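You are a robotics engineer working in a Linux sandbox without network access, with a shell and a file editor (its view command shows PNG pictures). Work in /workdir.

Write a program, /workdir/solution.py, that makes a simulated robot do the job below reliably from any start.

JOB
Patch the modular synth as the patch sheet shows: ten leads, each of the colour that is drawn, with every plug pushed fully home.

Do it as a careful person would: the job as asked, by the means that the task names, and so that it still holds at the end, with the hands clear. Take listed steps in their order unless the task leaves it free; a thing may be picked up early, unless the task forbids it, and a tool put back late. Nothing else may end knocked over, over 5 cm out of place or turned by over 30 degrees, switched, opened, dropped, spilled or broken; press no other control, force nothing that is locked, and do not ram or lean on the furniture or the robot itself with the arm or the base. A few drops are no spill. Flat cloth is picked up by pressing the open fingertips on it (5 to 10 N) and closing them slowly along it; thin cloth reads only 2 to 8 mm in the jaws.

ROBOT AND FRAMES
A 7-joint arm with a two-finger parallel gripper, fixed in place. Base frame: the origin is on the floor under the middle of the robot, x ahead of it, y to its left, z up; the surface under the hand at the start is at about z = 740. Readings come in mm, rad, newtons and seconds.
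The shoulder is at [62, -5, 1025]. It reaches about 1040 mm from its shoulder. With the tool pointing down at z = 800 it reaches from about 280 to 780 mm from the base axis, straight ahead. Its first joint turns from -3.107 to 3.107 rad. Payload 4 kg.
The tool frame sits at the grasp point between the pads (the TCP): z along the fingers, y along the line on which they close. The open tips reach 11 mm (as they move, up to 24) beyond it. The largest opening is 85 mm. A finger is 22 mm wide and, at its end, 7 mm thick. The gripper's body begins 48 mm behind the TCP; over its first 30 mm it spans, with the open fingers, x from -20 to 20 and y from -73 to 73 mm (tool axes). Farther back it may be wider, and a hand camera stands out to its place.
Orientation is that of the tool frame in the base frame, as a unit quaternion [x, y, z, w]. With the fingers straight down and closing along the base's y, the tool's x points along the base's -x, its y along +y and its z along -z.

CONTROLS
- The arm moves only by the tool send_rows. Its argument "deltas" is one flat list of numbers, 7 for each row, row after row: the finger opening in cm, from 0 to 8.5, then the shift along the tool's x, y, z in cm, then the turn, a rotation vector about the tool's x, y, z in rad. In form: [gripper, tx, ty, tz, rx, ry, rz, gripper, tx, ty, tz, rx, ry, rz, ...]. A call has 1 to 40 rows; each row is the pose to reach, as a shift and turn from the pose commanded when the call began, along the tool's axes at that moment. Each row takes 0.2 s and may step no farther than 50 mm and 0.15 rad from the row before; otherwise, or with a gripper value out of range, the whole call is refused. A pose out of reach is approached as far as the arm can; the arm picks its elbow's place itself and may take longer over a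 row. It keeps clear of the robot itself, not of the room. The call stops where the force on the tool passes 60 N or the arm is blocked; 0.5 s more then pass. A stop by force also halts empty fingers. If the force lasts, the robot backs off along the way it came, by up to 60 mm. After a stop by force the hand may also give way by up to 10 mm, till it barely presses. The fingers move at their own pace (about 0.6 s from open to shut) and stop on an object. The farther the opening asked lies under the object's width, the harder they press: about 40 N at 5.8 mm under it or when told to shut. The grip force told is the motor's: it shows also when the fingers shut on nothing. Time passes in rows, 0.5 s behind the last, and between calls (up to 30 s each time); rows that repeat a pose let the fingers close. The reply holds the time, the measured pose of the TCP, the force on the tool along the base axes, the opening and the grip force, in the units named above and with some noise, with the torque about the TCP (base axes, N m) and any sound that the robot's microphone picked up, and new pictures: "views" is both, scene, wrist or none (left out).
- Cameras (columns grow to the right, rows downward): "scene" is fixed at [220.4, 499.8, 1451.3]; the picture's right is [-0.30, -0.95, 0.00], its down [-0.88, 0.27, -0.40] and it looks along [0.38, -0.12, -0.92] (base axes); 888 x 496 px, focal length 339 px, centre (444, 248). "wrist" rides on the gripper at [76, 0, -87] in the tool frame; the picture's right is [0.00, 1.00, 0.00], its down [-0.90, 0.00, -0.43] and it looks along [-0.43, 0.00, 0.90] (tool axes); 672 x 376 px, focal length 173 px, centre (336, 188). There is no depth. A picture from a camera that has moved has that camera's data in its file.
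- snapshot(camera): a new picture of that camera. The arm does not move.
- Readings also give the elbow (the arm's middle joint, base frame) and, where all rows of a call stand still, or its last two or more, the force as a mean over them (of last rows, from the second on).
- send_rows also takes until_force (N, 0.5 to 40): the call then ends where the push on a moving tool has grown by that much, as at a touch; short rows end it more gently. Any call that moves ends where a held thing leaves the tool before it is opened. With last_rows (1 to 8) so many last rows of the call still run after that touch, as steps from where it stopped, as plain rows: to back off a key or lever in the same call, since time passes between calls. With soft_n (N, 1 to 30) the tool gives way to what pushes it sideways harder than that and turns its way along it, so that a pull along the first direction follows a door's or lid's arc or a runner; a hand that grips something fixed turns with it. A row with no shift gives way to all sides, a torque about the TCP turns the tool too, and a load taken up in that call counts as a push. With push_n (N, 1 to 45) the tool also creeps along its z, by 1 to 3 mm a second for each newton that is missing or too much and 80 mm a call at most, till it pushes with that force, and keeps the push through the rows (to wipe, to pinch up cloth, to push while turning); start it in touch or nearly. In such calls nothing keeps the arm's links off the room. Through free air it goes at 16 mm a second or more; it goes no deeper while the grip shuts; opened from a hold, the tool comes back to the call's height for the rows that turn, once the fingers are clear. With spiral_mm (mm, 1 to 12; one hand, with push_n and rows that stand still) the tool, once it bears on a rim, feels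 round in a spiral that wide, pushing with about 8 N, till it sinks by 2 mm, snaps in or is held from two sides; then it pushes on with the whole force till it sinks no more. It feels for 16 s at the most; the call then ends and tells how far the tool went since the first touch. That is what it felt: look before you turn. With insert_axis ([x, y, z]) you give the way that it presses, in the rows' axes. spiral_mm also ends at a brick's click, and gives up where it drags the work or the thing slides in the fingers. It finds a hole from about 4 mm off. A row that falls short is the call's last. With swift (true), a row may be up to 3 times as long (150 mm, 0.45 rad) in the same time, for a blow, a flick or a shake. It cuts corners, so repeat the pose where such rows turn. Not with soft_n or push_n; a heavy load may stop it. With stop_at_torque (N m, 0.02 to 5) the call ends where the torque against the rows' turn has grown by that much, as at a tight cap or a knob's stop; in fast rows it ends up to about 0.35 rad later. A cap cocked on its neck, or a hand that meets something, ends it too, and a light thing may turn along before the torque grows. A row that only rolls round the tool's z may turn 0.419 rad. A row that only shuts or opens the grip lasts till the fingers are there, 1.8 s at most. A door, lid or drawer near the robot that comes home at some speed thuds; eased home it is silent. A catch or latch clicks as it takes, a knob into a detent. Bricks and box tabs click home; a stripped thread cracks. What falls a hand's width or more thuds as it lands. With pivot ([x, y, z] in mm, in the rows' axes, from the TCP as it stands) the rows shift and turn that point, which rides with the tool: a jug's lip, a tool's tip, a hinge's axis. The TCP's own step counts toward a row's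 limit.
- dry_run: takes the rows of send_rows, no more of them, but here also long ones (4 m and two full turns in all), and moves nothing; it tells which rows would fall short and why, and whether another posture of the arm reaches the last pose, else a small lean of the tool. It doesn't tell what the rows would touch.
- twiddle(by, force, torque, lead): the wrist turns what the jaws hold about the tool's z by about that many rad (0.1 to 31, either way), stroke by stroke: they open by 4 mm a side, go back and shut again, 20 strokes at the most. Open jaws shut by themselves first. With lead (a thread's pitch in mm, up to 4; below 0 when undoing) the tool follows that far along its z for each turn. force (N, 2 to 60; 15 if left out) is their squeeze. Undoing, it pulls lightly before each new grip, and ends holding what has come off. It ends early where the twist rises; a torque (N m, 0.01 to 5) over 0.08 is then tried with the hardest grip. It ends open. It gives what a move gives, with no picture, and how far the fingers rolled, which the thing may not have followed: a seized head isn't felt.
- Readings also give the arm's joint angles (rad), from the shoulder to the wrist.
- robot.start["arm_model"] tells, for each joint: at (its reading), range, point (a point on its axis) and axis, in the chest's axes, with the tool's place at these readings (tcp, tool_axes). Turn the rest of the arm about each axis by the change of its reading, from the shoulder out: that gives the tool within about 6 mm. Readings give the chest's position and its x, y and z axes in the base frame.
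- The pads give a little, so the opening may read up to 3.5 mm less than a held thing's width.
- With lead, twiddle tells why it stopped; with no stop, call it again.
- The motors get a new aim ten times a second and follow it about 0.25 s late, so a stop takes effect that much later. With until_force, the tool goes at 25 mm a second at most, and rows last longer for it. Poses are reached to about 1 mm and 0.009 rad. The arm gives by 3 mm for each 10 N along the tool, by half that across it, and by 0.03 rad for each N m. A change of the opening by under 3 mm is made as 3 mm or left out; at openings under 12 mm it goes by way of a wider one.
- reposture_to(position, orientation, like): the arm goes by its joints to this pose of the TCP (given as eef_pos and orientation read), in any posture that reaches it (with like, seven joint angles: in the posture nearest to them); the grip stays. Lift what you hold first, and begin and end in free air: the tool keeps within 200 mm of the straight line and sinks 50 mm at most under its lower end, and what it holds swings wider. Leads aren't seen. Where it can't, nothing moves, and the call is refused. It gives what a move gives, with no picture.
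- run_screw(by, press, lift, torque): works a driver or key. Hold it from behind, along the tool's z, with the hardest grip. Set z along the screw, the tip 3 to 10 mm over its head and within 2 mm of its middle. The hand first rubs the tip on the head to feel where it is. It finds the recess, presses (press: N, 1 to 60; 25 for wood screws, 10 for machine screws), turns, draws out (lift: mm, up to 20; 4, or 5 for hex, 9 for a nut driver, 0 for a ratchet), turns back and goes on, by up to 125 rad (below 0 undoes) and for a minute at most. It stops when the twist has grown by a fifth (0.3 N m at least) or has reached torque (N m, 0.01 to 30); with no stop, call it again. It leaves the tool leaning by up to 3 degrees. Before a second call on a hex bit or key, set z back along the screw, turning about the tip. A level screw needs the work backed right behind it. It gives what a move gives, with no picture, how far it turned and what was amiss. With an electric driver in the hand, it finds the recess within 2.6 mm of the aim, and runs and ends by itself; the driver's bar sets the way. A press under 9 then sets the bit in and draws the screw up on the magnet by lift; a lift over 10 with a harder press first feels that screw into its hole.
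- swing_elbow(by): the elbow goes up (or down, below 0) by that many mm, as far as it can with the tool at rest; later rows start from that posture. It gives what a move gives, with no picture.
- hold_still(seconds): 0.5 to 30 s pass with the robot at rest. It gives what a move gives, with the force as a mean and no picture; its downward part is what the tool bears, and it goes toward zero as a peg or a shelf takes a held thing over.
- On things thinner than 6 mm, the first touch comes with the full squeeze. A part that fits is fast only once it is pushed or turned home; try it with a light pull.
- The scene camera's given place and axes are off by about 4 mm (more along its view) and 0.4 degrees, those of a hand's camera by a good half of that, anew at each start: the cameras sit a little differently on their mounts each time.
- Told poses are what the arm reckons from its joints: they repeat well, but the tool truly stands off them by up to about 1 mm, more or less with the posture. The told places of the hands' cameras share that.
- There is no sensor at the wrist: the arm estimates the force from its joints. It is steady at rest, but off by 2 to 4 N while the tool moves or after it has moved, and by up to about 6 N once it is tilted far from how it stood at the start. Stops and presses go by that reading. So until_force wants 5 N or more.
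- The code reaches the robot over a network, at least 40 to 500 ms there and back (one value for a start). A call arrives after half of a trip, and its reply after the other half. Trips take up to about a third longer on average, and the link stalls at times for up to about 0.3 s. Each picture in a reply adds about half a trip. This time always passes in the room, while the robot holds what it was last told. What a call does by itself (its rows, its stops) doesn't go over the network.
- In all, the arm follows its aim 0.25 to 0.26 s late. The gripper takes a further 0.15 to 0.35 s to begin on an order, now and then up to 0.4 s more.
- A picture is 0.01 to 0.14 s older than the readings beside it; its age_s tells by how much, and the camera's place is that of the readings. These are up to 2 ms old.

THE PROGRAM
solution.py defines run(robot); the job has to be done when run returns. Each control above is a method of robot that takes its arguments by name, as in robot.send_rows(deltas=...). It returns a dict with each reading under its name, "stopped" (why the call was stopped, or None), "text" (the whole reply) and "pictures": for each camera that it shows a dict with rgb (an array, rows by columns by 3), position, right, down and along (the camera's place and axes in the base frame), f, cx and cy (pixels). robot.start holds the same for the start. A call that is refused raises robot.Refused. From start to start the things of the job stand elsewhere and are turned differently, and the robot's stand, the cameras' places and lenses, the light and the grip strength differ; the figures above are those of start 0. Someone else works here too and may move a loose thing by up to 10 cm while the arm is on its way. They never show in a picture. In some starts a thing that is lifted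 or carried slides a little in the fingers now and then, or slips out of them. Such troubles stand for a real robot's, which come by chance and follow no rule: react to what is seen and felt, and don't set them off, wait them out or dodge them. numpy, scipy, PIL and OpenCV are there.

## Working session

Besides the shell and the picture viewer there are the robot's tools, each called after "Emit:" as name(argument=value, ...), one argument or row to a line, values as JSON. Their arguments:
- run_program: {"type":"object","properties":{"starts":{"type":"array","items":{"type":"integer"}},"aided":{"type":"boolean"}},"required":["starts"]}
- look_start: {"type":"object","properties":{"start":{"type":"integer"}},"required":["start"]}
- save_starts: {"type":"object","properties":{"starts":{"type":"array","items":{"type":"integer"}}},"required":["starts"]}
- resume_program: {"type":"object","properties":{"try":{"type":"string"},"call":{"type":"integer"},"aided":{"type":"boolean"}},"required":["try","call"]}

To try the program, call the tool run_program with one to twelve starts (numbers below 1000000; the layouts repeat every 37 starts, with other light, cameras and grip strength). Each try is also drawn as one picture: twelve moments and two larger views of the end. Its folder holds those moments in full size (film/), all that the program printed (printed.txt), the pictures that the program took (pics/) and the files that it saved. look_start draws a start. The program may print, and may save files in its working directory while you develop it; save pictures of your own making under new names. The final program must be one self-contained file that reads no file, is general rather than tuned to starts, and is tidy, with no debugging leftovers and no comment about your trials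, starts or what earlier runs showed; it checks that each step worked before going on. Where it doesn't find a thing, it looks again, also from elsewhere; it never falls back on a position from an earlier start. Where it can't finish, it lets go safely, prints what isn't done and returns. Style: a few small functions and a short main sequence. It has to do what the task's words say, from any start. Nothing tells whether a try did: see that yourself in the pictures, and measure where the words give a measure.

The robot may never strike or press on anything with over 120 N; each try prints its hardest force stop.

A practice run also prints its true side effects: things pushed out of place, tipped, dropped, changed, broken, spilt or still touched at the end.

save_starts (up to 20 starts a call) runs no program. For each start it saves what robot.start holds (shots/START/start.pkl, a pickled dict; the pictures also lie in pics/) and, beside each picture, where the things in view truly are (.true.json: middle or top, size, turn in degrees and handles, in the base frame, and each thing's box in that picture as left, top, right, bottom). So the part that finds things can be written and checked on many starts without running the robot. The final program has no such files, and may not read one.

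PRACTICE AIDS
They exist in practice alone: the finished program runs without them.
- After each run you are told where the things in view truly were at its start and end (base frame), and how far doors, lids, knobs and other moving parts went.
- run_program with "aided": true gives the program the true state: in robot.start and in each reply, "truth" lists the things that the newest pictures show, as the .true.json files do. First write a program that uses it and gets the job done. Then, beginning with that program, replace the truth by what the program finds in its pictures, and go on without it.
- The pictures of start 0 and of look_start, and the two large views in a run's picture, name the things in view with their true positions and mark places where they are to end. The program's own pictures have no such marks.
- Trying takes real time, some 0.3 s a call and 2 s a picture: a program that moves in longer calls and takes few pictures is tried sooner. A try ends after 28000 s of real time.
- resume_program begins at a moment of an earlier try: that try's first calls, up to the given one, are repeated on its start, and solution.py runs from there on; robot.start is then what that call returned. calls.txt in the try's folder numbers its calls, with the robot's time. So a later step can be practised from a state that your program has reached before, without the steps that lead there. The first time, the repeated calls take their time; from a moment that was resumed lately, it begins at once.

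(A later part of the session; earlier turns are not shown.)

```bash
cd /workdir && wc -l src/* && cat src/10_head.py src/20_geo.py src/30_arm.py
```

```text
   54 src/10_head.py
  116 src/20_geo.py
  169 src/30_arm.py
   96 src/40_synth.py
  115 src/50_plugs.py
   50 src/55_cords.py
   44 src/57_sheet.py
  286 src/60_plan.py
  206 src/70_moves.py
  167 src/80_job.py
 1303 total
"""Patch the modular synth: ten leads, each plug found by eye, picked up and pushed home.

Lengths are in mm and angles in rad. The work frame has its origin on the table under the middle
of the lower jack row, x towards the back, y to the left and z up. A hand pose is
(x, y, z, yaw, roll, tilt): at yaw 0 the hand camera is on the far side, and tilt swings the
fingertips towards the camera's side.
"""
import contextlib
import itertools

import cv2
import numpy as np
from scipy.optimize import least_squares
from scipy.spatial import KDTree
from scipy.spatial.transform import Rotation

deg = np.radians
UP = np.array([0.0, 0.0, 1.0])

# The synth: its panel slopes by 45 degrees and has two rows of twelve jacks.
TABLE_Z, JACK_Z, JACK_PITCH, ROW_PITCH = 740.0, 51.5, 30.0, 42.0
ACROSS = np.array([0.0, -1.0, 0.0])
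SLOPE = np.array([1.0, 0.0, 1.0]) / np.sqrt(2)
NORMAL = np.array([-1.0, 0.0, 1.0]) / np.sqrt(2)
LOWER, UPPER = 0, 1
JACKS = [(row, column) for row in (LOWER, UPPER) for column in range(12)]
MODULE_TINTS = [(190, 194, 197), (226, 202, 135), (160, 195, 195), (226, 180, 150), (185, 205, 145), (200, 180, 200)]

# The patch sheet leans behind the synth. Its drawing has a row of knobs and, so far below, the two rows of jacks.
SHEET_KNOBS, SHEET_SLOPE, DRAWN_PITCH, DRAWN_ROWS = (242, 0, 289), np.array([0.5, 0.0, 0.866]), 32.8, (83, 37)
PAPER, INKS = (200, 200, 200), {"red": (190, 55, 55), "yellow": (215, 180, 50), "green": (60, 140, 70), "blue": (50, 85, 175), "white": (215, 215, 215), "none": (50, 50, 50)}

# A plug, measured from the middle of its body: the pin's tip, the body's front and its profile.
TIP, HALF_BODY, PLUG_RADIUS = 26.5, 12.5, 5.5
LEAD_LENGTH = 306
PROFILE = [(10, 5.5), (5, 5.5), (0, 5.5), (-5, 5.5), (-10, 5.5), (-16, 3.8), (-20, 3.0), (-23, 2.2)]
LEAD_TINTS = {"red": (1.3, 0.58, 0.55), "yellow": (1.35, 1.12, 0.3), "green": (0.5, 1.05, 0.6), "blue": (0.46, 0.68, 1.27), "white": (1.4, 1.4, 1.4)}

# The hand as balls (x, y, z, radius) in the tool frame, its fingertips' corners, and its openings for a plug.
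HAND_BALLS = np.array([(x, side * y, z, r) for side in (-1, 1) for x, y, z, r in [
    (-11, 14, 24, -2), (11, 14, 24, -2), (0, 6, 8, 11), (0, 9, -10, 13), (0, 26, -36, 20), (0, 42, -62, 27), (45, 22, -153, 30)]]
    + [(83, 0, -101, 21), (-42, 0, -94, 24)] + [(0, 0, -z, 42 + z / 30) for z in range(100, 311, 42)], float)
FINGERTIPS = list(itertools.product((-11, 11), (0,), (24,)))
NARROW, OPEN, WIDE = 16.0, 22.0, 28.0
UPPER_ARM, FOREARM, WRIST = 421.0, 314.5, 310.0

# How far the hand leans back over a plug's cord as it takes it, in degrees; the least that clears the panel.
SLANTS, LEAST_SLANT = (48, 42, 36, 24, 12, 0, -12, -24), 34

# Places (x, y) from which the table is surveyed, a height that clears all cords, and lanes (y) for waiting leads.
LOOKOUTS, HIGH = [(-90, 250), (-190, 120), (-120, 0), (-190, -120), (-110, -260), (-70, -420)], 215
WRIGGLES = [(0, -15), (-30, 10), (30, 10), (0, 35), (0, 0)]
URGES = (5, 12, 24, 8, 24, 40, 8, 40)
LANES = (-560, -515, -470, -425, -380)

# ---------------------------------------------------------------- geometry

def unit(v):
    return v / np.linalg.norm(v, axis=-1, keepdims=True)


def wrap(angle):
    return (angle + np.pi) % (2 * np.pi) - np.pi


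def rigid(rotation, shift):
    T = np.zeros((*np.shape(shift)[:-1], 4, 4))
    T[..., :3, :3], T[..., :3, 3], T[..., 3, 3] = rotation, shift, 1
    return T


def upright(x, y, z, yaw):
    return rigid(Rotation.from_euler("z", yaw).as_matrix(), (x, y, z))


def apply(T, points):
    return np.asarray(points, float) @ T[:3, :3].T + T[:3, 3]


def matrix(pose):
    return rigid(Rotation.from_euler("ZXY", pose[..., 3:] * (1, 1, -1)).as_matrix() * [1, -1, -1], pose[..., :3])


def carried(poses, points):
    """Where points of the tool frame are at each of the poses."""
    frames = matrix(np.atleast_2d(poses))
    return frames[:, None, :3, 3] + np.asarray(points, float) @ frames[:, :3, :3].transpose(0, 2, 1)


def pose_deg(x, y, z, yaw=0, tilt=0):
    return np.array([x, y, z, deg(yaw), 0, deg(tilt)])


def pose_of(T, yaw_near=0.0):
    yaw, roll, tilt = Rotation.from_matrix(T[:3, :3] * [1, -1, -1]).as_euler("ZXY")
    return np.r_[T[:3, 3], yaw_near + wrap(yaw - yaw_near), roll, -tilt]


def shifted(pose, by):
    return np.r_[pose[:3] + by, pose[3:]]


def between(poses, step=40.0, turn=0.13):
    """The poses on straight lines through the given ones, without the first."""
    out = []
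    for a, b in zip(poses, poses[1:]):
        n = int(np.ceil(max(np.linalg.norm((b - a)[:3]) / step, np.abs(b - a)[3:].sum() / turn / 1.1, 1e-9)))
        out.extend(np.linspace(a, b, n + 1)[1:])
    return out


def obstacles(points):
    return KDTree(np.vstack([np.reshape(points, (-1, 3)), 1e4 * UP]))


def on_panel(across, up, out=0.0):
    across, up, out = (np.asarray(v, float)[..., None] for v in (across, up, out))
    return JACK_Z * UP + across * ACROSS + up * SLOPE + out * NORMAL


def jack_at(jack, out=0.0):
    return on_panel((jack[1] - 5.5) * JACK_PITCH, jack[0] * ROW_PITCH, out)


def synth_gap(points):
    """How far points are from the synth's case, roughly; negative inside."""
    x, y, z = np.moveaxis(points, -1, 0)
    return np.max([(points - JACK_Z * UP) @ NORMAL, np.abs(y) - 192, -21 - x, x - 115, z - 127], 0)


# ---------------------------------------------------------------- pictures

class View:
    """A picture with its camera's place: told (base frame) and place (work frame, corrected)."""

    def __init__(self, picture):
        self.rgb = np.asarray(picture["rgb"])
        self.f, self.centre = picture["f"], np.array([picture["cx"], picture["cy"]]) - 0.5
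        axes = np.column_stack([picture["right"], picture["down"], picture["along"]])
        self.told = self.place = rigid(axes, picture["position"])
        self.grey, self.paints = np.full(3, 120.0), {}

    def settle(self, work, mount):
        self.place = np.linalg.inv(work) @ self.told @ mount
        return self

    def pixels(self, points):
        seen = (points - self.place[:3, 3]) @ self.place[:3, :3]
        return seen[..., :2] / np.maximum(seen[..., 2:], 1e-3) * self.f + self.centre

    def past_fingers(self, pixels, room=0.0):
        u, v = np.moveaxis(pixels - self.centre, -1, 0)
        u, v = (np.abs(u) - room) / self.f, (v + room) / self.f
        return (v < 0.13) | (u > 0.25 + 1.6 * np.maximum(v - 0.25, 0))

    def shows(self, point, margin=20.0):
        """Whether the hand camera sees all around this point, past the fingers and the synth."""
        eye = self.place[:3, 3]
        if (point - eye) @ self.place[:3, 2] < 40 or synth_gap(np.linspace(eye, point, 30)[:-3]).min() < 0:
            return False
        pixel, room = self.pixels(point), margin * self.f / np.linalg.norm(point - eye)
        return np.all((pixel > room) & (pixel < 2 * self.centre - room)) and self.past_fingers(pixel, room)

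    def sample(self, image, points):
        """The image's values where these points are seen; zero outside the picture."""
        flat = np.clip(self.pixels(points), -9, 9999).reshape(-1, 2).astype(np.float32)
        padded = np.pad(flat, ((0, -len(flat) % 512), (0, 0))).reshape(-1, 512, 2)
        values = cv2.remap(image, padded, None, cv2.INTER_LINEAR).reshape(-1, *image.shape[2:])
        return values[:len(flat)].reshape(*points.shape[:-1], *image.shape[2:])

# ---------------------------------------------------------------- the arm

class Trouble(Exception):
    """A step that did not work out; the caller may try it in another way."""


class Joints:
    """The arm's kinematics, to foresee the postures that straight moves lead to."""

    def __init__(self, start):
        model, chest = start["arm_model"], np.array(start["chest position"])
        self.at, self.limits = np.array(model["at"]), np.array(model["range"]).T
        self.points, self.axes = np.array(model["point"]) + chest, np.array(model["axis"])
        self.tool = rigid(np.array(model["tool_axes"]).T, model["tcp"] + chest)
        self.cross = np.cross(np.eye(3), self.axes[:, None])

    def forward(self, q):
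        """For many postures at once: the tool's frame, and the joints' places and axes."""
        d = (q - self.at).T[..., None, None]
        R, t, points, axes = np.tile(np.eye(3), (len(q), 1, 1)), 0, [], []
        for angle, cross, point, axis in zip(d, self.cross, self.points, self.axes):
            points.append(R @ point + t)
            axes.append(R @ axis)
            R = R @ (np.eye(3) + np.sin(angle) * cross + (1 - np.cos(angle)) * (cross @ cross))
            t = points[-1] - R @ point
        return rigid(R, t) @ self.tool, np.stack(points, 1), np.stack(axes, 1)

    def towards(self, q, goals):
        """The postures after the least joint motion towards the goals, their joints' places and their misses."""
        for _ in range(3):
            T, points, axes = self.forward(q)
            error = np.hstack([(goals - T)[:, :3, 3] / 1000, 0.15 * np.cross(T[:, :3, :3], goals[:, :3, :3], axis=1).sum(2)])
            J = np.dstack([np.cross(axes, T[:, None, :3, 3] - points) / 1000, 0.3 * axes])
            q = np.clip(q + (J @ np.linalg.solve(J.transpose(0, 2, 1) @ J + 3e-4 * np.eye(6), error[..., None]))[..., 0], *self.limits)
        return q, points, 1000 * np.linalg.norm(error, axis=1)


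def elbow_aside(shoulder, elbow, wrist):
    """How far the elbow is out of the upright plane through shoulder and wrist."""
    return np.abs((unit(np.cross(wrist - shoulder, UP)) * (elbow - shoulder)).sum(-1))


class Arm:
    """Moves the hand through poses of the work frame, takes pictures and knows what is in its way."""

    def __init__(self, robot):
        self.robot, self.joints = robot, Joints(robot.start)
        self.work, self.mount, self.opening, self.grey = np.eye(4), np.eye(4), 85.0, None
        self.plugs = self.cords = obstacles([])
        self.sounds, self.shunned, self.held, self.wary, self.yaw = [], [], None, False, 0.0
        self.read(robot.start)
        self.aim = self.told

    def read(self, reply):
        self.reply, self.q = reply, np.array(reply["joint angles"])
        self.told = rigid(Rotation.from_quat(reply["orientation"]).as_matrix(), reply["eef_pos"])
        self.width = reply["grip_width"]
        self.sounds.append(str(reply.get("heard")))
        if reply.get("heard"): log("HEARD", reply["heard"])  #DEV

    def heard(self, word):
        return any(word in sound for sound in self.sounds)

    @property
    def hand(self):
        return np.linalg.inv(self.work) @ self.told

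    @property
    def shoulder(self):
        return apply(np.linalg.inv(self.work), self.joints.points[1])

    @property
    def lean(self):
        return elbow_aside(self.joints.points[1], np.array(self.reply["elbow"]), apply(self.told, (0, 0, -WRIST)))

    def bearing(self, place):
        return np.arctan2(*(place[:3] - self.shoulder)[1::-1])

    @property
    def pose(self):
        return pose_of(np.linalg.inv(self.work) @ self.aim, self.yaw)

    @property
    def force(self):
        return self.work[:3, :3].T @ self.reply.get("mean force", self.reply["ft_force"])

    def deltas(self, poses):
        rows, turn = [], np.zeros(3)
        for pose in poses:
            step = np.linalg.inv(self.aim) @ self.work @ matrix(pose)
            short = Rotation.from_matrix(step[:3, :3]).as_rotvec()
            turn = short - 2 * np.pi * unit(short) if short @ turn < -4 else short
            rows += [self.opening / 10, *step[:3, 3] / 10, *turn]
        return [float(value) for value in rows]

    def reaches(self, poses):
        """Whether the arm can follow straight moves through the poses."""
        path = between([self.pose, *poses], 60.0, 0.25) or [self.pose]
        reply = self.robot.dry_run(deltas=self.deltas(path[::-1][::len(path) // 40 + 1][::-1]))
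        if "would fall short" in reply: log("dry", reply["would fall short"].split("(", 1)[-1][:70], len(path), self.q)  #DEV
        return "would fall short" not in reply

    def rows(self, poses, look=False, **options):
        """One call through these poses. True if nothing stopped it."""
        self.read(self.robot.send_rows(deltas=self.deltas(poses), views="wrist" if look else "none", **options))
        goal, stopped = self.work @ matrix(poses[-1]), self.reply["stopped"] or ""
        if "row's line" in stopped:
            line = unit((goal - self.aim)[:3, 3])
            self.aim = rigid(goal[:3, :3], goal[:3, 3] + line * (line @ (self.told - goal)[:3, 3]))
        else:
            self.aim = self.told if stopped or "out of reach" in self.reply["text"] else goal
        self.yaw = poses[-1][3]
        return not stopped and np.linalg.norm((goal - self.told)[:3, 3]) < 14

    def paced(self, poses, step):
        """Rows through the poses that turn no joint fast, since that would swing the elbow out."""
        rows, q = [self.pose], self.q[None]
        for pose in between([self.pose, *poses], step) or [self.pose]:
            before, q = q, self.joints.towards(q, self.work @ matrix(pose[None]))[0]
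            rows.extend(np.linspace(rows[-1], pose, int(np.abs(q - before).max() / 0.18) + 2)[1:])
        return rows[1:]

    def cord_gaps(self, poses):
        """How far each ball of the hand is from the cords in the air, at each of the poses."""
        return self.cords.query(carried(poses, HAND_BALLS[:, :3]), distance_upper_bound=80)[0] - HAND_BALLS[:, 3]

    def go(self, *poses, opening=None, step=40.0, look=False):
        """Moves through the poses; with look, comes to rest and returns the hand camera's view.

        Where a cord could tug at the synth, the hand goes slowly and gives up at a light pull.
        """
        self.opening = opening or self.opening
        path = self.paced(poses, step)
        while path:
            self.raise_elbow(110)
            rows, path = path[:12], path[12:]
            shoot = look and not path
            guard = poses and (self.wary or self.held and self.cords.n > 1 or self.cord_gaps(rows).min() < 15)
            if not self.rows(rows + rows[-1:] * 2 * shoot, shoot, **({"until_force": 9} if guard else {})):
                log(self.reply["text"].split("elbow")[1][:200].replace("\n", " "), self.pose, self.force)  #DEV
                self.wary = True
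                raise Trouble(f"the move fell short ({self.reply['stopped']})")
        return self.view() if look else None

    def grip(self, opening):
        self.opening = opening
        self.rows([self.pose] * (1 if opening else 2))

    def view(self):
        view = View(self.reply["pictures"]["wrist"]).settle(self.work, self.mount)
        view.grey = self.grey
        return view

    def raise_elbow(self, allowed):
        if self.lean > allowed:
            log("swing", round(self.lean), self.q)  #DEV
            self.read(self.robot.swing_elbow(by=300))
            self.aim = self.told

    def unwind(self):
        """Sets the elbow up and the wrist the usual way round, where the hand stands in line with the forearm."""
        x, y, _ = self.reply["eef_pos"]
        try:
            self.read(self.robot.reposture_to(position=self.reply["eef_pos"], orientation=self.reply["orientation"],
                                              like=[float(np.arctan2(y, x)), 0.1, 0, 2.1, 0, 0.25, 0]))
        except self.robot.Refused:
            log("unwind refused")  #DEV
            return
        self.aim = self.told
```

```bash
cd /workdir && cat src/70_moves.py src/80_job.py
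```

```text
# ---------------------------------------------------------------- handling a plug

def travel(arm, pose, **options):
    """Goes to a pose by a way that is clear; None if there is none."""
    path = first_in_reach(arm, routes(arm, pose))
    return path and (arm.go(*path, **options) or path)


def look_from(arm, poses):
    """The views from those of the poses that the arm can get to."""
    return [view for view in (travel(arm, pose, look=True) for pose in poses) if view]


def straighten(arm):
    """Undoes a swung-out elbow or a wound-up arm, which would cramp the next moves."""
    arm.opening = OPEN
    arm.raise_elbow(60)
    if abs(arm.q[4]) > 2 or abs(arm.q[2]) > 1.2 or arm.q[5] < 0:
        if travel(arm, pose_deg(*arm.shoulder[:2] + (480, 0), 300, 0, 35)):
            log("unwind", arm.q)  #DEV
            arm.unwind()
            log("unwound", arm.q)  #DEV


def locate_synth(arm, views):
    """Sets the work frame, the camera's mount and the table's colour, beginning with views from afar."""
    arm.work = spot_synth(views)
    arm.yaw = arm.q[6]
    arm.go(pose_deg(-130, 0, 260, 75), opening=OPEN)
    views = look_from(arm, [pose_deg(-80, -60, 160, 80, 5), pose_deg(-40, -120, 160, 40, 30), pose_deg(-10, 0, 150, 0, 30),
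                            pose_deg(-90, 0, 170, 0, 10), pose_deg(-40, 120, 160, -40, 30), pose_deg(-80, 60, 160, -80, 5)])
    frames = fit_synth(views, JACKS, arm.work @ align_jacks(views, JACKS), arm.mount, 1.0)
    if not frames:
        raise Trouble("the jacks were not found")
    arm.work, arm.mount = frames
    table = np.mgrid[-200:-40:5, -200:200:5, 0:1].reshape(3, -1).T
    arm.grey = np.median(views[3].settle(arm.work, arm.mount).sample(views[3].rgb, table), 0)


def check_hold(arm, colour, least=0.0):
    """Looks at the held plug and notes if it has slid along the fingers by at least so much. Tells whether it is seen."""
    view, hand, aside = arm.go(look=True), arm.hand, np.array([0, 1, 0])
    middle, axis = arm.held[0] * (1, 0, 1), unit(arm.held[1] * (1, 0, 1))

    def moved(x):
        return middle + x[..., :1] * axis + x[..., 1:2] * aside, unit(axis + x[..., 2:] * aside)

    def score(x):
        middles, axes = moved(x)
        return likeness(view, colour, apply(hand, middles), axes @ hand[:3, :3].T) - 10 * x[:, 2] ** 2 - 0.0003 * x[:, 0] ** 2

    x, fit = climb(score, np.outer(np.arange(-22, 15), (1, 0, 0)), np.array([1.5, 0.8, 0.03]))
    log("held" if not least else "again", x, round(fit, 2), arm.width)  #DEV
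    if fit > 0.35 and abs(x[0]) >= least:
        arm.held = moved(x)
    return fit > 0.35


def fit_for_jack(arm):
    """Whether the plug is held by its body and at a slant, with its front standing out of the fingers."""
    middle, axis = arm.held
    return arm.width >= 10 and axis[0] > 0 and axis[2] > np.sin(deg(LEAST_SLANT)) and middle[2] < 30 and ((11, 0, 24) - middle) @ axis < HALF_BODY + 1


def close_on(arm, plug):
    """Shuts the fingers on a plug and notes its middle and axis in the tool frame."""
    arm.grip(0)
    if not 2.0 < arm.width < 12.2:
        raise Trouble(f"the fingers closed to {arm.width} mm, not on one plug")
    to_tool = np.linalg.inv(arm.hand)
    arm.held = apply(to_tool, plug[:3]) * (1, 0, 1), unit(to_tool[:3, :3] @ heading(*plug[3:5]) * (1, 0, 1))


def lower_to(arm, pose):
    """Comes down gently, and tells how far above the pose something under the hand has ended it."""
    arm.rows(between([arm.pose, pose], 2.5), until_force=6)
    log("lowered", bool(arm.reply["stopped"]), (arm.hand - matrix(pose))[:3, 3], arm.force)  #DEV
    return arm.hand[2, 3] - pose[2]


def look_closely(arm, colour, plug, path):
    """Goes along the path to just over a plug and finds it again in views from above and both sides."""
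    def harmless(pose):
        return (is_free(arm, pose) and cramp(arm, pose) < cramp(arm, path[-1]) + 3
                and brushing(arm, pose) < brushing(arm, path[-1]) + 4 and arm.reaches([pose]))

    views = [arm.go(*path, opening=OPEN, look=True)]
    for side in (1, -1):
        poses = (orbit(path[-1], plug, side * angle) for angle in (0.4, 0.22))
        views += [arm.go(pose, look=True) for pose in itertools.islice(filter(harmless, poses), 1)]
    arm.go(path[-1])
    if not plug[5]:
        return refit_stretch(views, colour, plug), views
    found = find_plugs(views, colour, plug, 30) + [fit_plug(views, colour, plug[:3], views[0].place[:3, 3])]
    found = [other for other in found if other[5] > min(0.42, 0.9 * plug[5])]
    log("close", plug, len(views), *found)  #DEV
    if not found:
        raise Trouble("the plug is not where it was")
    plug = min(found, key=lambda other: np.linalg.norm(other[:3] - plug[:3]))
    if plug[2] < resting_height(plug[4]) + 9 - 2 * len(views):
        plug[4] *= min(abs(plug[4]) / 0.2, 1)
        plug[2] = resting_height(plug[4])
    return plug, views


def take(arm, plug, views, urge, tether):
    """Takes a plug that has been seen from close by, and leaves by the way that the hand came."""
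    (_, opening), path = plan_grasp(arm, [plug], views, urge, tether)
    log("grasp", np.degrees([wrap(path[-1][3] - plug[3]), path[-1][5] + plug[4]]), round(brushing(arm, path[-3:])), round(10 * crowding(views, path[-1], opening)), "SLIDE" * int(path[-3][2] < path[-2][2] + 1))  #DEV
    arm.go(*path[:-1], opening=opening)
    try:
        if lower_to(arm, path[-1]) > 6:
            raise Trouble("something is under the fingers")
        close_on(arm, plug)
    except Trouble:
        arm.grip(opening)
        raise
    finally:
        arm.go(path[-2], path[-3])


def pick(arm, colour, plugs, views, urge=0, tether=None):
    """Takes the handiest of the plugs and returns it; a place where that fails is shunned afterwards."""
    (plug, _), path = plan_grasp(arm, plugs, views, min(urge, 8) if tether is not None else urge)
    try:
        plug, views = look_closely(arm, colour, plug, path[:-2])
        take(arm, plug, views, urge, tether)
    except Trouble:
        arm.shunned.append(plug[:3])
        raise
    return plug


def put_down(arm, path):
    """Lays the held plug on the table at the end of the path and backs off."""
    arm.go(*path[:-1], step=35)
    lower_to(arm, path[-1])
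    arm.grip(OPEN)
    arm.held = None
    arm.go(shifted(arm.pose, 14 * UP), shifted(arm.pose, 28 * UP - 30 * matrix(arm.pose)[:3, 2]))


def tip_offset(arm, grip, jack):
    """Where the held plug's tip is from the jack, along the grip's axes."""
    return grip_axes(grip) @ (apply(arm.hand, grip[1]) - jack_at(jack))


def feel_for_jack(arm, grip, jack):
    """Pokes straight at the panel, in a widening pattern, till the pin goes in. Returns the aim."""
    pattern = [(1.3 * i, 1.5 * j + 0.75 * (i % 2)) for i in range(-2, 3) for j in range(-7, 8)]
    surface = 0.0
    for aside in sorted(pattern, key=lambda p: np.hypot(2.8 * p[0], p[1]))[:34]:
        drawn = shifted(arm.pose, max(tip_offset(arm, grip, jack)[2] + 3 - surface, 0) * NORMAL)
        arm.rows(between([arm.pose, drawn, seat(grip, jack, 3 - surface, aside)], 8.0))
        arm.rows([seat(grip, jack, out - surface, aside) for out in np.arange(1.5, -8.1, -1.2)], until_force=9)
        depth = tip_offset(arm, grip, jack)[2]
        log("poke", np.round(aside, 1), tip_offset(arm, grip, jack), round(arm.force @ NORMAL, 1), arm.reply["stopped"] is not None, arm.width)  #DEV
        if arm.width < 9 or depth < -12:
            raise Trouble("the plug slipped or is held up")
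        if depth > surface + 3 or arm.heard("snap"):
            return aside
        surface = min(surface, depth)
    raise Trouble("the pin did not find the jack")


def push(arm, grip, jack, aside, force):
    """Pushes the plug in, unless it has snapped home already, eases off and opens the fingers a little."""
    if not arm.heard("snap"):
        depths = np.arange(tip_offset(arm, grip, jack)[2] + 1.5, 17 + 0.45 * force, 1.2)
        arm.rows([seat(grip, jack, -depth, aside) for depth in depths], until_force=force)
    log("push", tip_offset(arm, grip, jack), round(arm.force @ NORMAL, 1), arm.reply.get("heard"), arm.width)  #DEV
    across, up, depth = tip_offset(arm, grip, jack)
    arm.rows([seat(grip, jack, -depth, (across, up))])
    arm.grip(17)


def push_home(arm, grip, jack, aside):
    """Pushes the plug till it snaps home, with a fresh grip whenever it sticks."""
    for force in (18, 22, 28, 32, 32):
        push(arm, grip, jack, aside, force)
        if arm.heard("snap"):
            return
        grip, aside = (grip[0], grip[1] * (1, 0, 1)), (0, 0)
        arm.rows([seat(grip, jack, -9)])
        arm.grip(0)
        if arm.width < 9:
            break
    raise Trouble("the plug did not snap in")


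def draw_off(arm):
    """Takes the open fingers off a plug in its jack, and warily up out of the cords' reach."""
    clear = shifted(arm.pose, 16 * NORMAL - 24 * matrix(arm.pose)[:3, 2])
    arm.held, arm.wary = None, True
    arm.go(clear, pose_deg(clear[0] - 20, clear[1], HIGH + 45, 0, 15))
    arm.wary = False


def wriggle(arm, roll, tilt):
    """Gives slack to a cord that has caught the empty hand, narrows and turns the hand, and draws it back."""
    slack = np.r_[arm.pose[:3] - 20 * UP, 0.7 * arm.pose[3] - 0.4, deg(roll), deg(tilt)]
    with contextlib.suppress(Trouble):
        if is_free(arm, slack):
            arm.go(slack, opening=10)
        arm.go(shifted(arm.pose, 30 * UP - 60 * matrix(arm.pose)[:3, 2]))


# ---------------------------------------------------------------- the job

PATCH = [("yellow", 2, 0), ("white", 3, 1), ("blue", 4, 2), ("blue", 5, 9), ("yellow", 6, 3),
         ("white", 7, 5), ("red", 8, 4), ("green", 9, 6), ("red", 10, 8), ("green", 11, 7)]


class Job:
    """What is known of the patch and its leads: the jacks filled, and the latest views of the table."""

    def __init__(self, arm, patch):
        self.arm, self.patch, self.lanes = arm, patch, list(LANES)
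        self.colours = {jack: colour for colour, lower, upper in patch for jack in ((LOWER, lower), (UPPER, upper))}
        self.mates = {jack: mate for _, lower, upper in patch for jack, mate in itertools.permutations([(LOWER, lower), (UPPER, upper)])}
        self.filled, self.views, self.cords, self.tether = set(), [], {}, None

    def look_round(self):
        arm = self.arm
        for roll, tilt in WRIGGLES:
            with contextlib.suppress(Trouble):
                straighten(arm)
                self.views = look_from(arm, [pose_deg(x, y, HIGH, 0, 8) for x, y in LOOKOUTS[::1 if arm.pose[1] > -90 else -1]])
                if self.views:
                    arm.wary = False
                    return
            log("WRIGGLE")  #DEV
            wriggle(arm, roll, tilt)
        raise Trouble("the hand does not come free to survey the table")

    def follow_synth(self):
        """Moves the work frame along if the synth has been shifted."""
        arm, empty = self.arm, sorted(set(JACKS) - self.filled)
        frames = fit_synth(self.views, empty, arm.work, arm.mount, 0.01)
        rough = None if frames else spot_synth(self.views)
        if rough is not None:
            log("RELOCATE")  #DEV
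            rough = rough @ align_jacks([view.settle(rough, arm.mount) for view in self.views], empty)
            frames = fit_synth(self.views, empty, rough, arm.mount, 0.01)
        ends = np.outer((-1, 1), 165 * ACROSS)
        if frames and np.abs(apply(frames[0], ends) - apply(arm.work, ends)).max() > 1.5:
            log("SHIFTED", (apply(frames[0], ends) - apply(arm.work, ends)).ravel())  #DEV
            arm.work = frames[0]
        self.views = [view.settle(arm.work, arm.mount) for view in self.views]

    def survey(self):
        """Looks along the whole table, checks that the plugs are still in their jacks and maps the cords in the air."""
        arm = self.arm
        self.look_round()
        self.follow_synth()
        if arm.heard("pop"):
            empty = [jack for view in self.views for jack, _ in jack_marks(view, self.filled, 1.5)]
            log("EMPTY", empty)  #DEV
            self.filled.discard(max(empty, key=empty.count, default=None))
        arm.sounds.clear()
        self.cords = {jack: trace_cord(self.views, self.colours[jack], jack, LEAD_LENGTH // (1 + (self.mates[jack] in self.filled)))
                      for jack in self.filled}
        arm.cords = obstacles([point for cord in self.cords.values() for point in cord])
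        arm.plugs = obstacles([jack_at(jack, out) for jack in self.filled for out in (8, 22)])
        keep(self)  #DEV

    def loose(self, colour):
        """The best candidates for the plugs of a colour that are in no jack."""
        plugs = [plug for plug in find_plugs(self.views, colour) if plug[1] < 380 and -300 < plug[0] < 170]
        log("loose", colour, *[p[[0, 1, 2, 3, 5]].round(2) for p in plugs])  #DEV
        count = sum(self.colours[jack] == colour for jack in self.colours if jack not in self.filled)
        return [plug for plug in plugs[:count] if plug[5] > 0.55 * plugs[0][5]]

    def other_end(self, mate):
        """Where the lead from a filled jack can be taken: its loose plug, or else the last part of its cord."""
        own = self.cords[mate]
        self.arm.cords = obstacles([point for cord in self.cords.values() for point in (cord[:-22] if cord is own else cord)])
        plugs = [plug for plug in self.loose(self.colours[mate]) if np.linalg.norm(plug[:3] - jack_at(mate, 30)) < LEAD_LENGTH + 15]
        log("end", own[-1])  #DEV
        return sorted(plugs, key=lambda plug: np.linalg.norm(plug[:3] - own[-1]))[:1] + stretches(own)

    def park(self, colour, plugs):
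        """Carries a lead to a free lane on the right."""
        arm = self.arm
        pick(arm, colour, plugs, self.views)
        for lane in self.lanes:
            path = plan_ferry(arm, arm.held, lane)
            if path:
                log("lane", lane)  #DEV
                self.lanes.remove(lane)
                return put_down(arm, path)
        raise Trouble("no way to a lane")

    def plug_in(self, jack, urge):
        """Puts a plug into the jack, or lays it down so that it can be taken as the jack needs it."""
        arm, colour, mate = self.arm, self.colours[jack], self.mates[jack]
        plugs = self.other_end(mate) if mate in self.filled else self.loose(colour)
        self.tether = np.r_[jack_at(mate, 30), 250] if mate in self.filled else None
        plug = pick(arm, colour, plugs, self.views, urge + 12 * (mate in self.filled), self.tether)
        if not plug[5]:
            self.tether[3] -= 70
        if not (fit_for_jack(arm) and check_hold(arm, colour) and fit_for_jack(arm)):
            log("regrasp", arm.held[0], arm.width)  #DEV
            twins = [unit((other - plug)[:2]) for other in plugs if other[5] and 10 < np.linalg.norm((other - plug)[:2]) < 80]
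            return put_down(arm, plan_laying(arm, self.views, self.tether, twins))
        turn, path = plan_carry(arm, arm.held, jack, self.tether)
        arm.go(*path, step=30)
        check_hold(arm, colour, 2.5)
        if not fit_for_jack(arm):
            raise Trouble("the plug has slid in the fingers")
        grip = turn, tip_of(arm.held)
        push_home(arm, grip, jack, feel_for_jack(arm, grip, jack))
        self.filled.add(jack)
        draw_off(arm)

    def let_go(self):
        """Gets the hand empty after a step that went wrong."""
        arm = self.arm
        with contextlib.suppress(Trouble):
            if arm.held and arm.pose[2] > 50 and synth_gap(apply(arm.hand, (0, 0, 20))) < 40:
                arm.go(shifted(arm.pose, 30 * NORMAL))
            if arm.held and arm.width > 2:
                put_down(arm, plan_laying(arm, self.views, self.tether))
        arm.grip(OPEN)
        arm.held = None

    def attempt(self, step, *arguments):
        """Tries a step, and then looks at what has come of it."""
        log("STEP", *((self.colours[arguments[0]], arguments[0]) if step == self.plug_in else (arguments[0], (2, len(self.lanes)))), self.arm.q); checkpoint(self)  #DEV
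        try:
            step(*arguments)
        except Trouble as trouble:
            log("TROUBLE", trouble)  #DEV
            self.let_go()
        self.survey()

    def clear_the_way(self):
        """Parks the leads that would come to lie under finished ones: the last needed first, so that it lies lowest."""
        for colour, _, _ in self.patch[::-1] * 2:
            first = min(lower for other, lower, _ in self.patch if other == colour)
            limit = jack_at((LOWER, first))[1] + (20 if first == self.patch[0][1] else -70)
            plugs = self.loose(colour) if self.lanes and not self.filled else []
            if any(plug[1] > limit for plug in plugs):
                self.attempt(self.park, colour, [plug for plug in plugs if plug[1] > limit])

    def missing(self):
        """The jacks still to fill, lead by lead from the left; an upper jack waits for the lead in the jack below it."""
        turns = {jack: (max(jack[1], self.mates[jack][1] if jack[0] == UPPER else 0), jack[0], jack[1]) for jack in self.colours}
        return sorted(set(turns) - self.filled, key=turns.get)

    def fill_jacks(self):
        urges = {jack: list(URGES) for jack in self.colours}
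        while self.missing():
            jack = self.missing()[0]
            if not urges[jack]:
                raise Trouble("too many tries at one jack")
            self.attempt(self.plug_in, jack, urges[jack].pop(0))


def run(robot):
    arm = Arm(robot)
    job = Job(arm, PATCH)
    try:
        if not resumed(job):  #DEV
            locate_synth(arm, [View(picture) for picture in robot.start["pictures"].values()]); job.survey()  #DEV
        job.clear_the_way()
        job.fill_jacks()
        log("DONE")  #DEV
    except (Trouble, robot.Refused) as trouble:
        log("TROUBLE", "final", trouble)  #DEV
        job.let_go()
        print(f"Not done ({trouble}); jacks (row, column) still empty: {job.missing()}")
```

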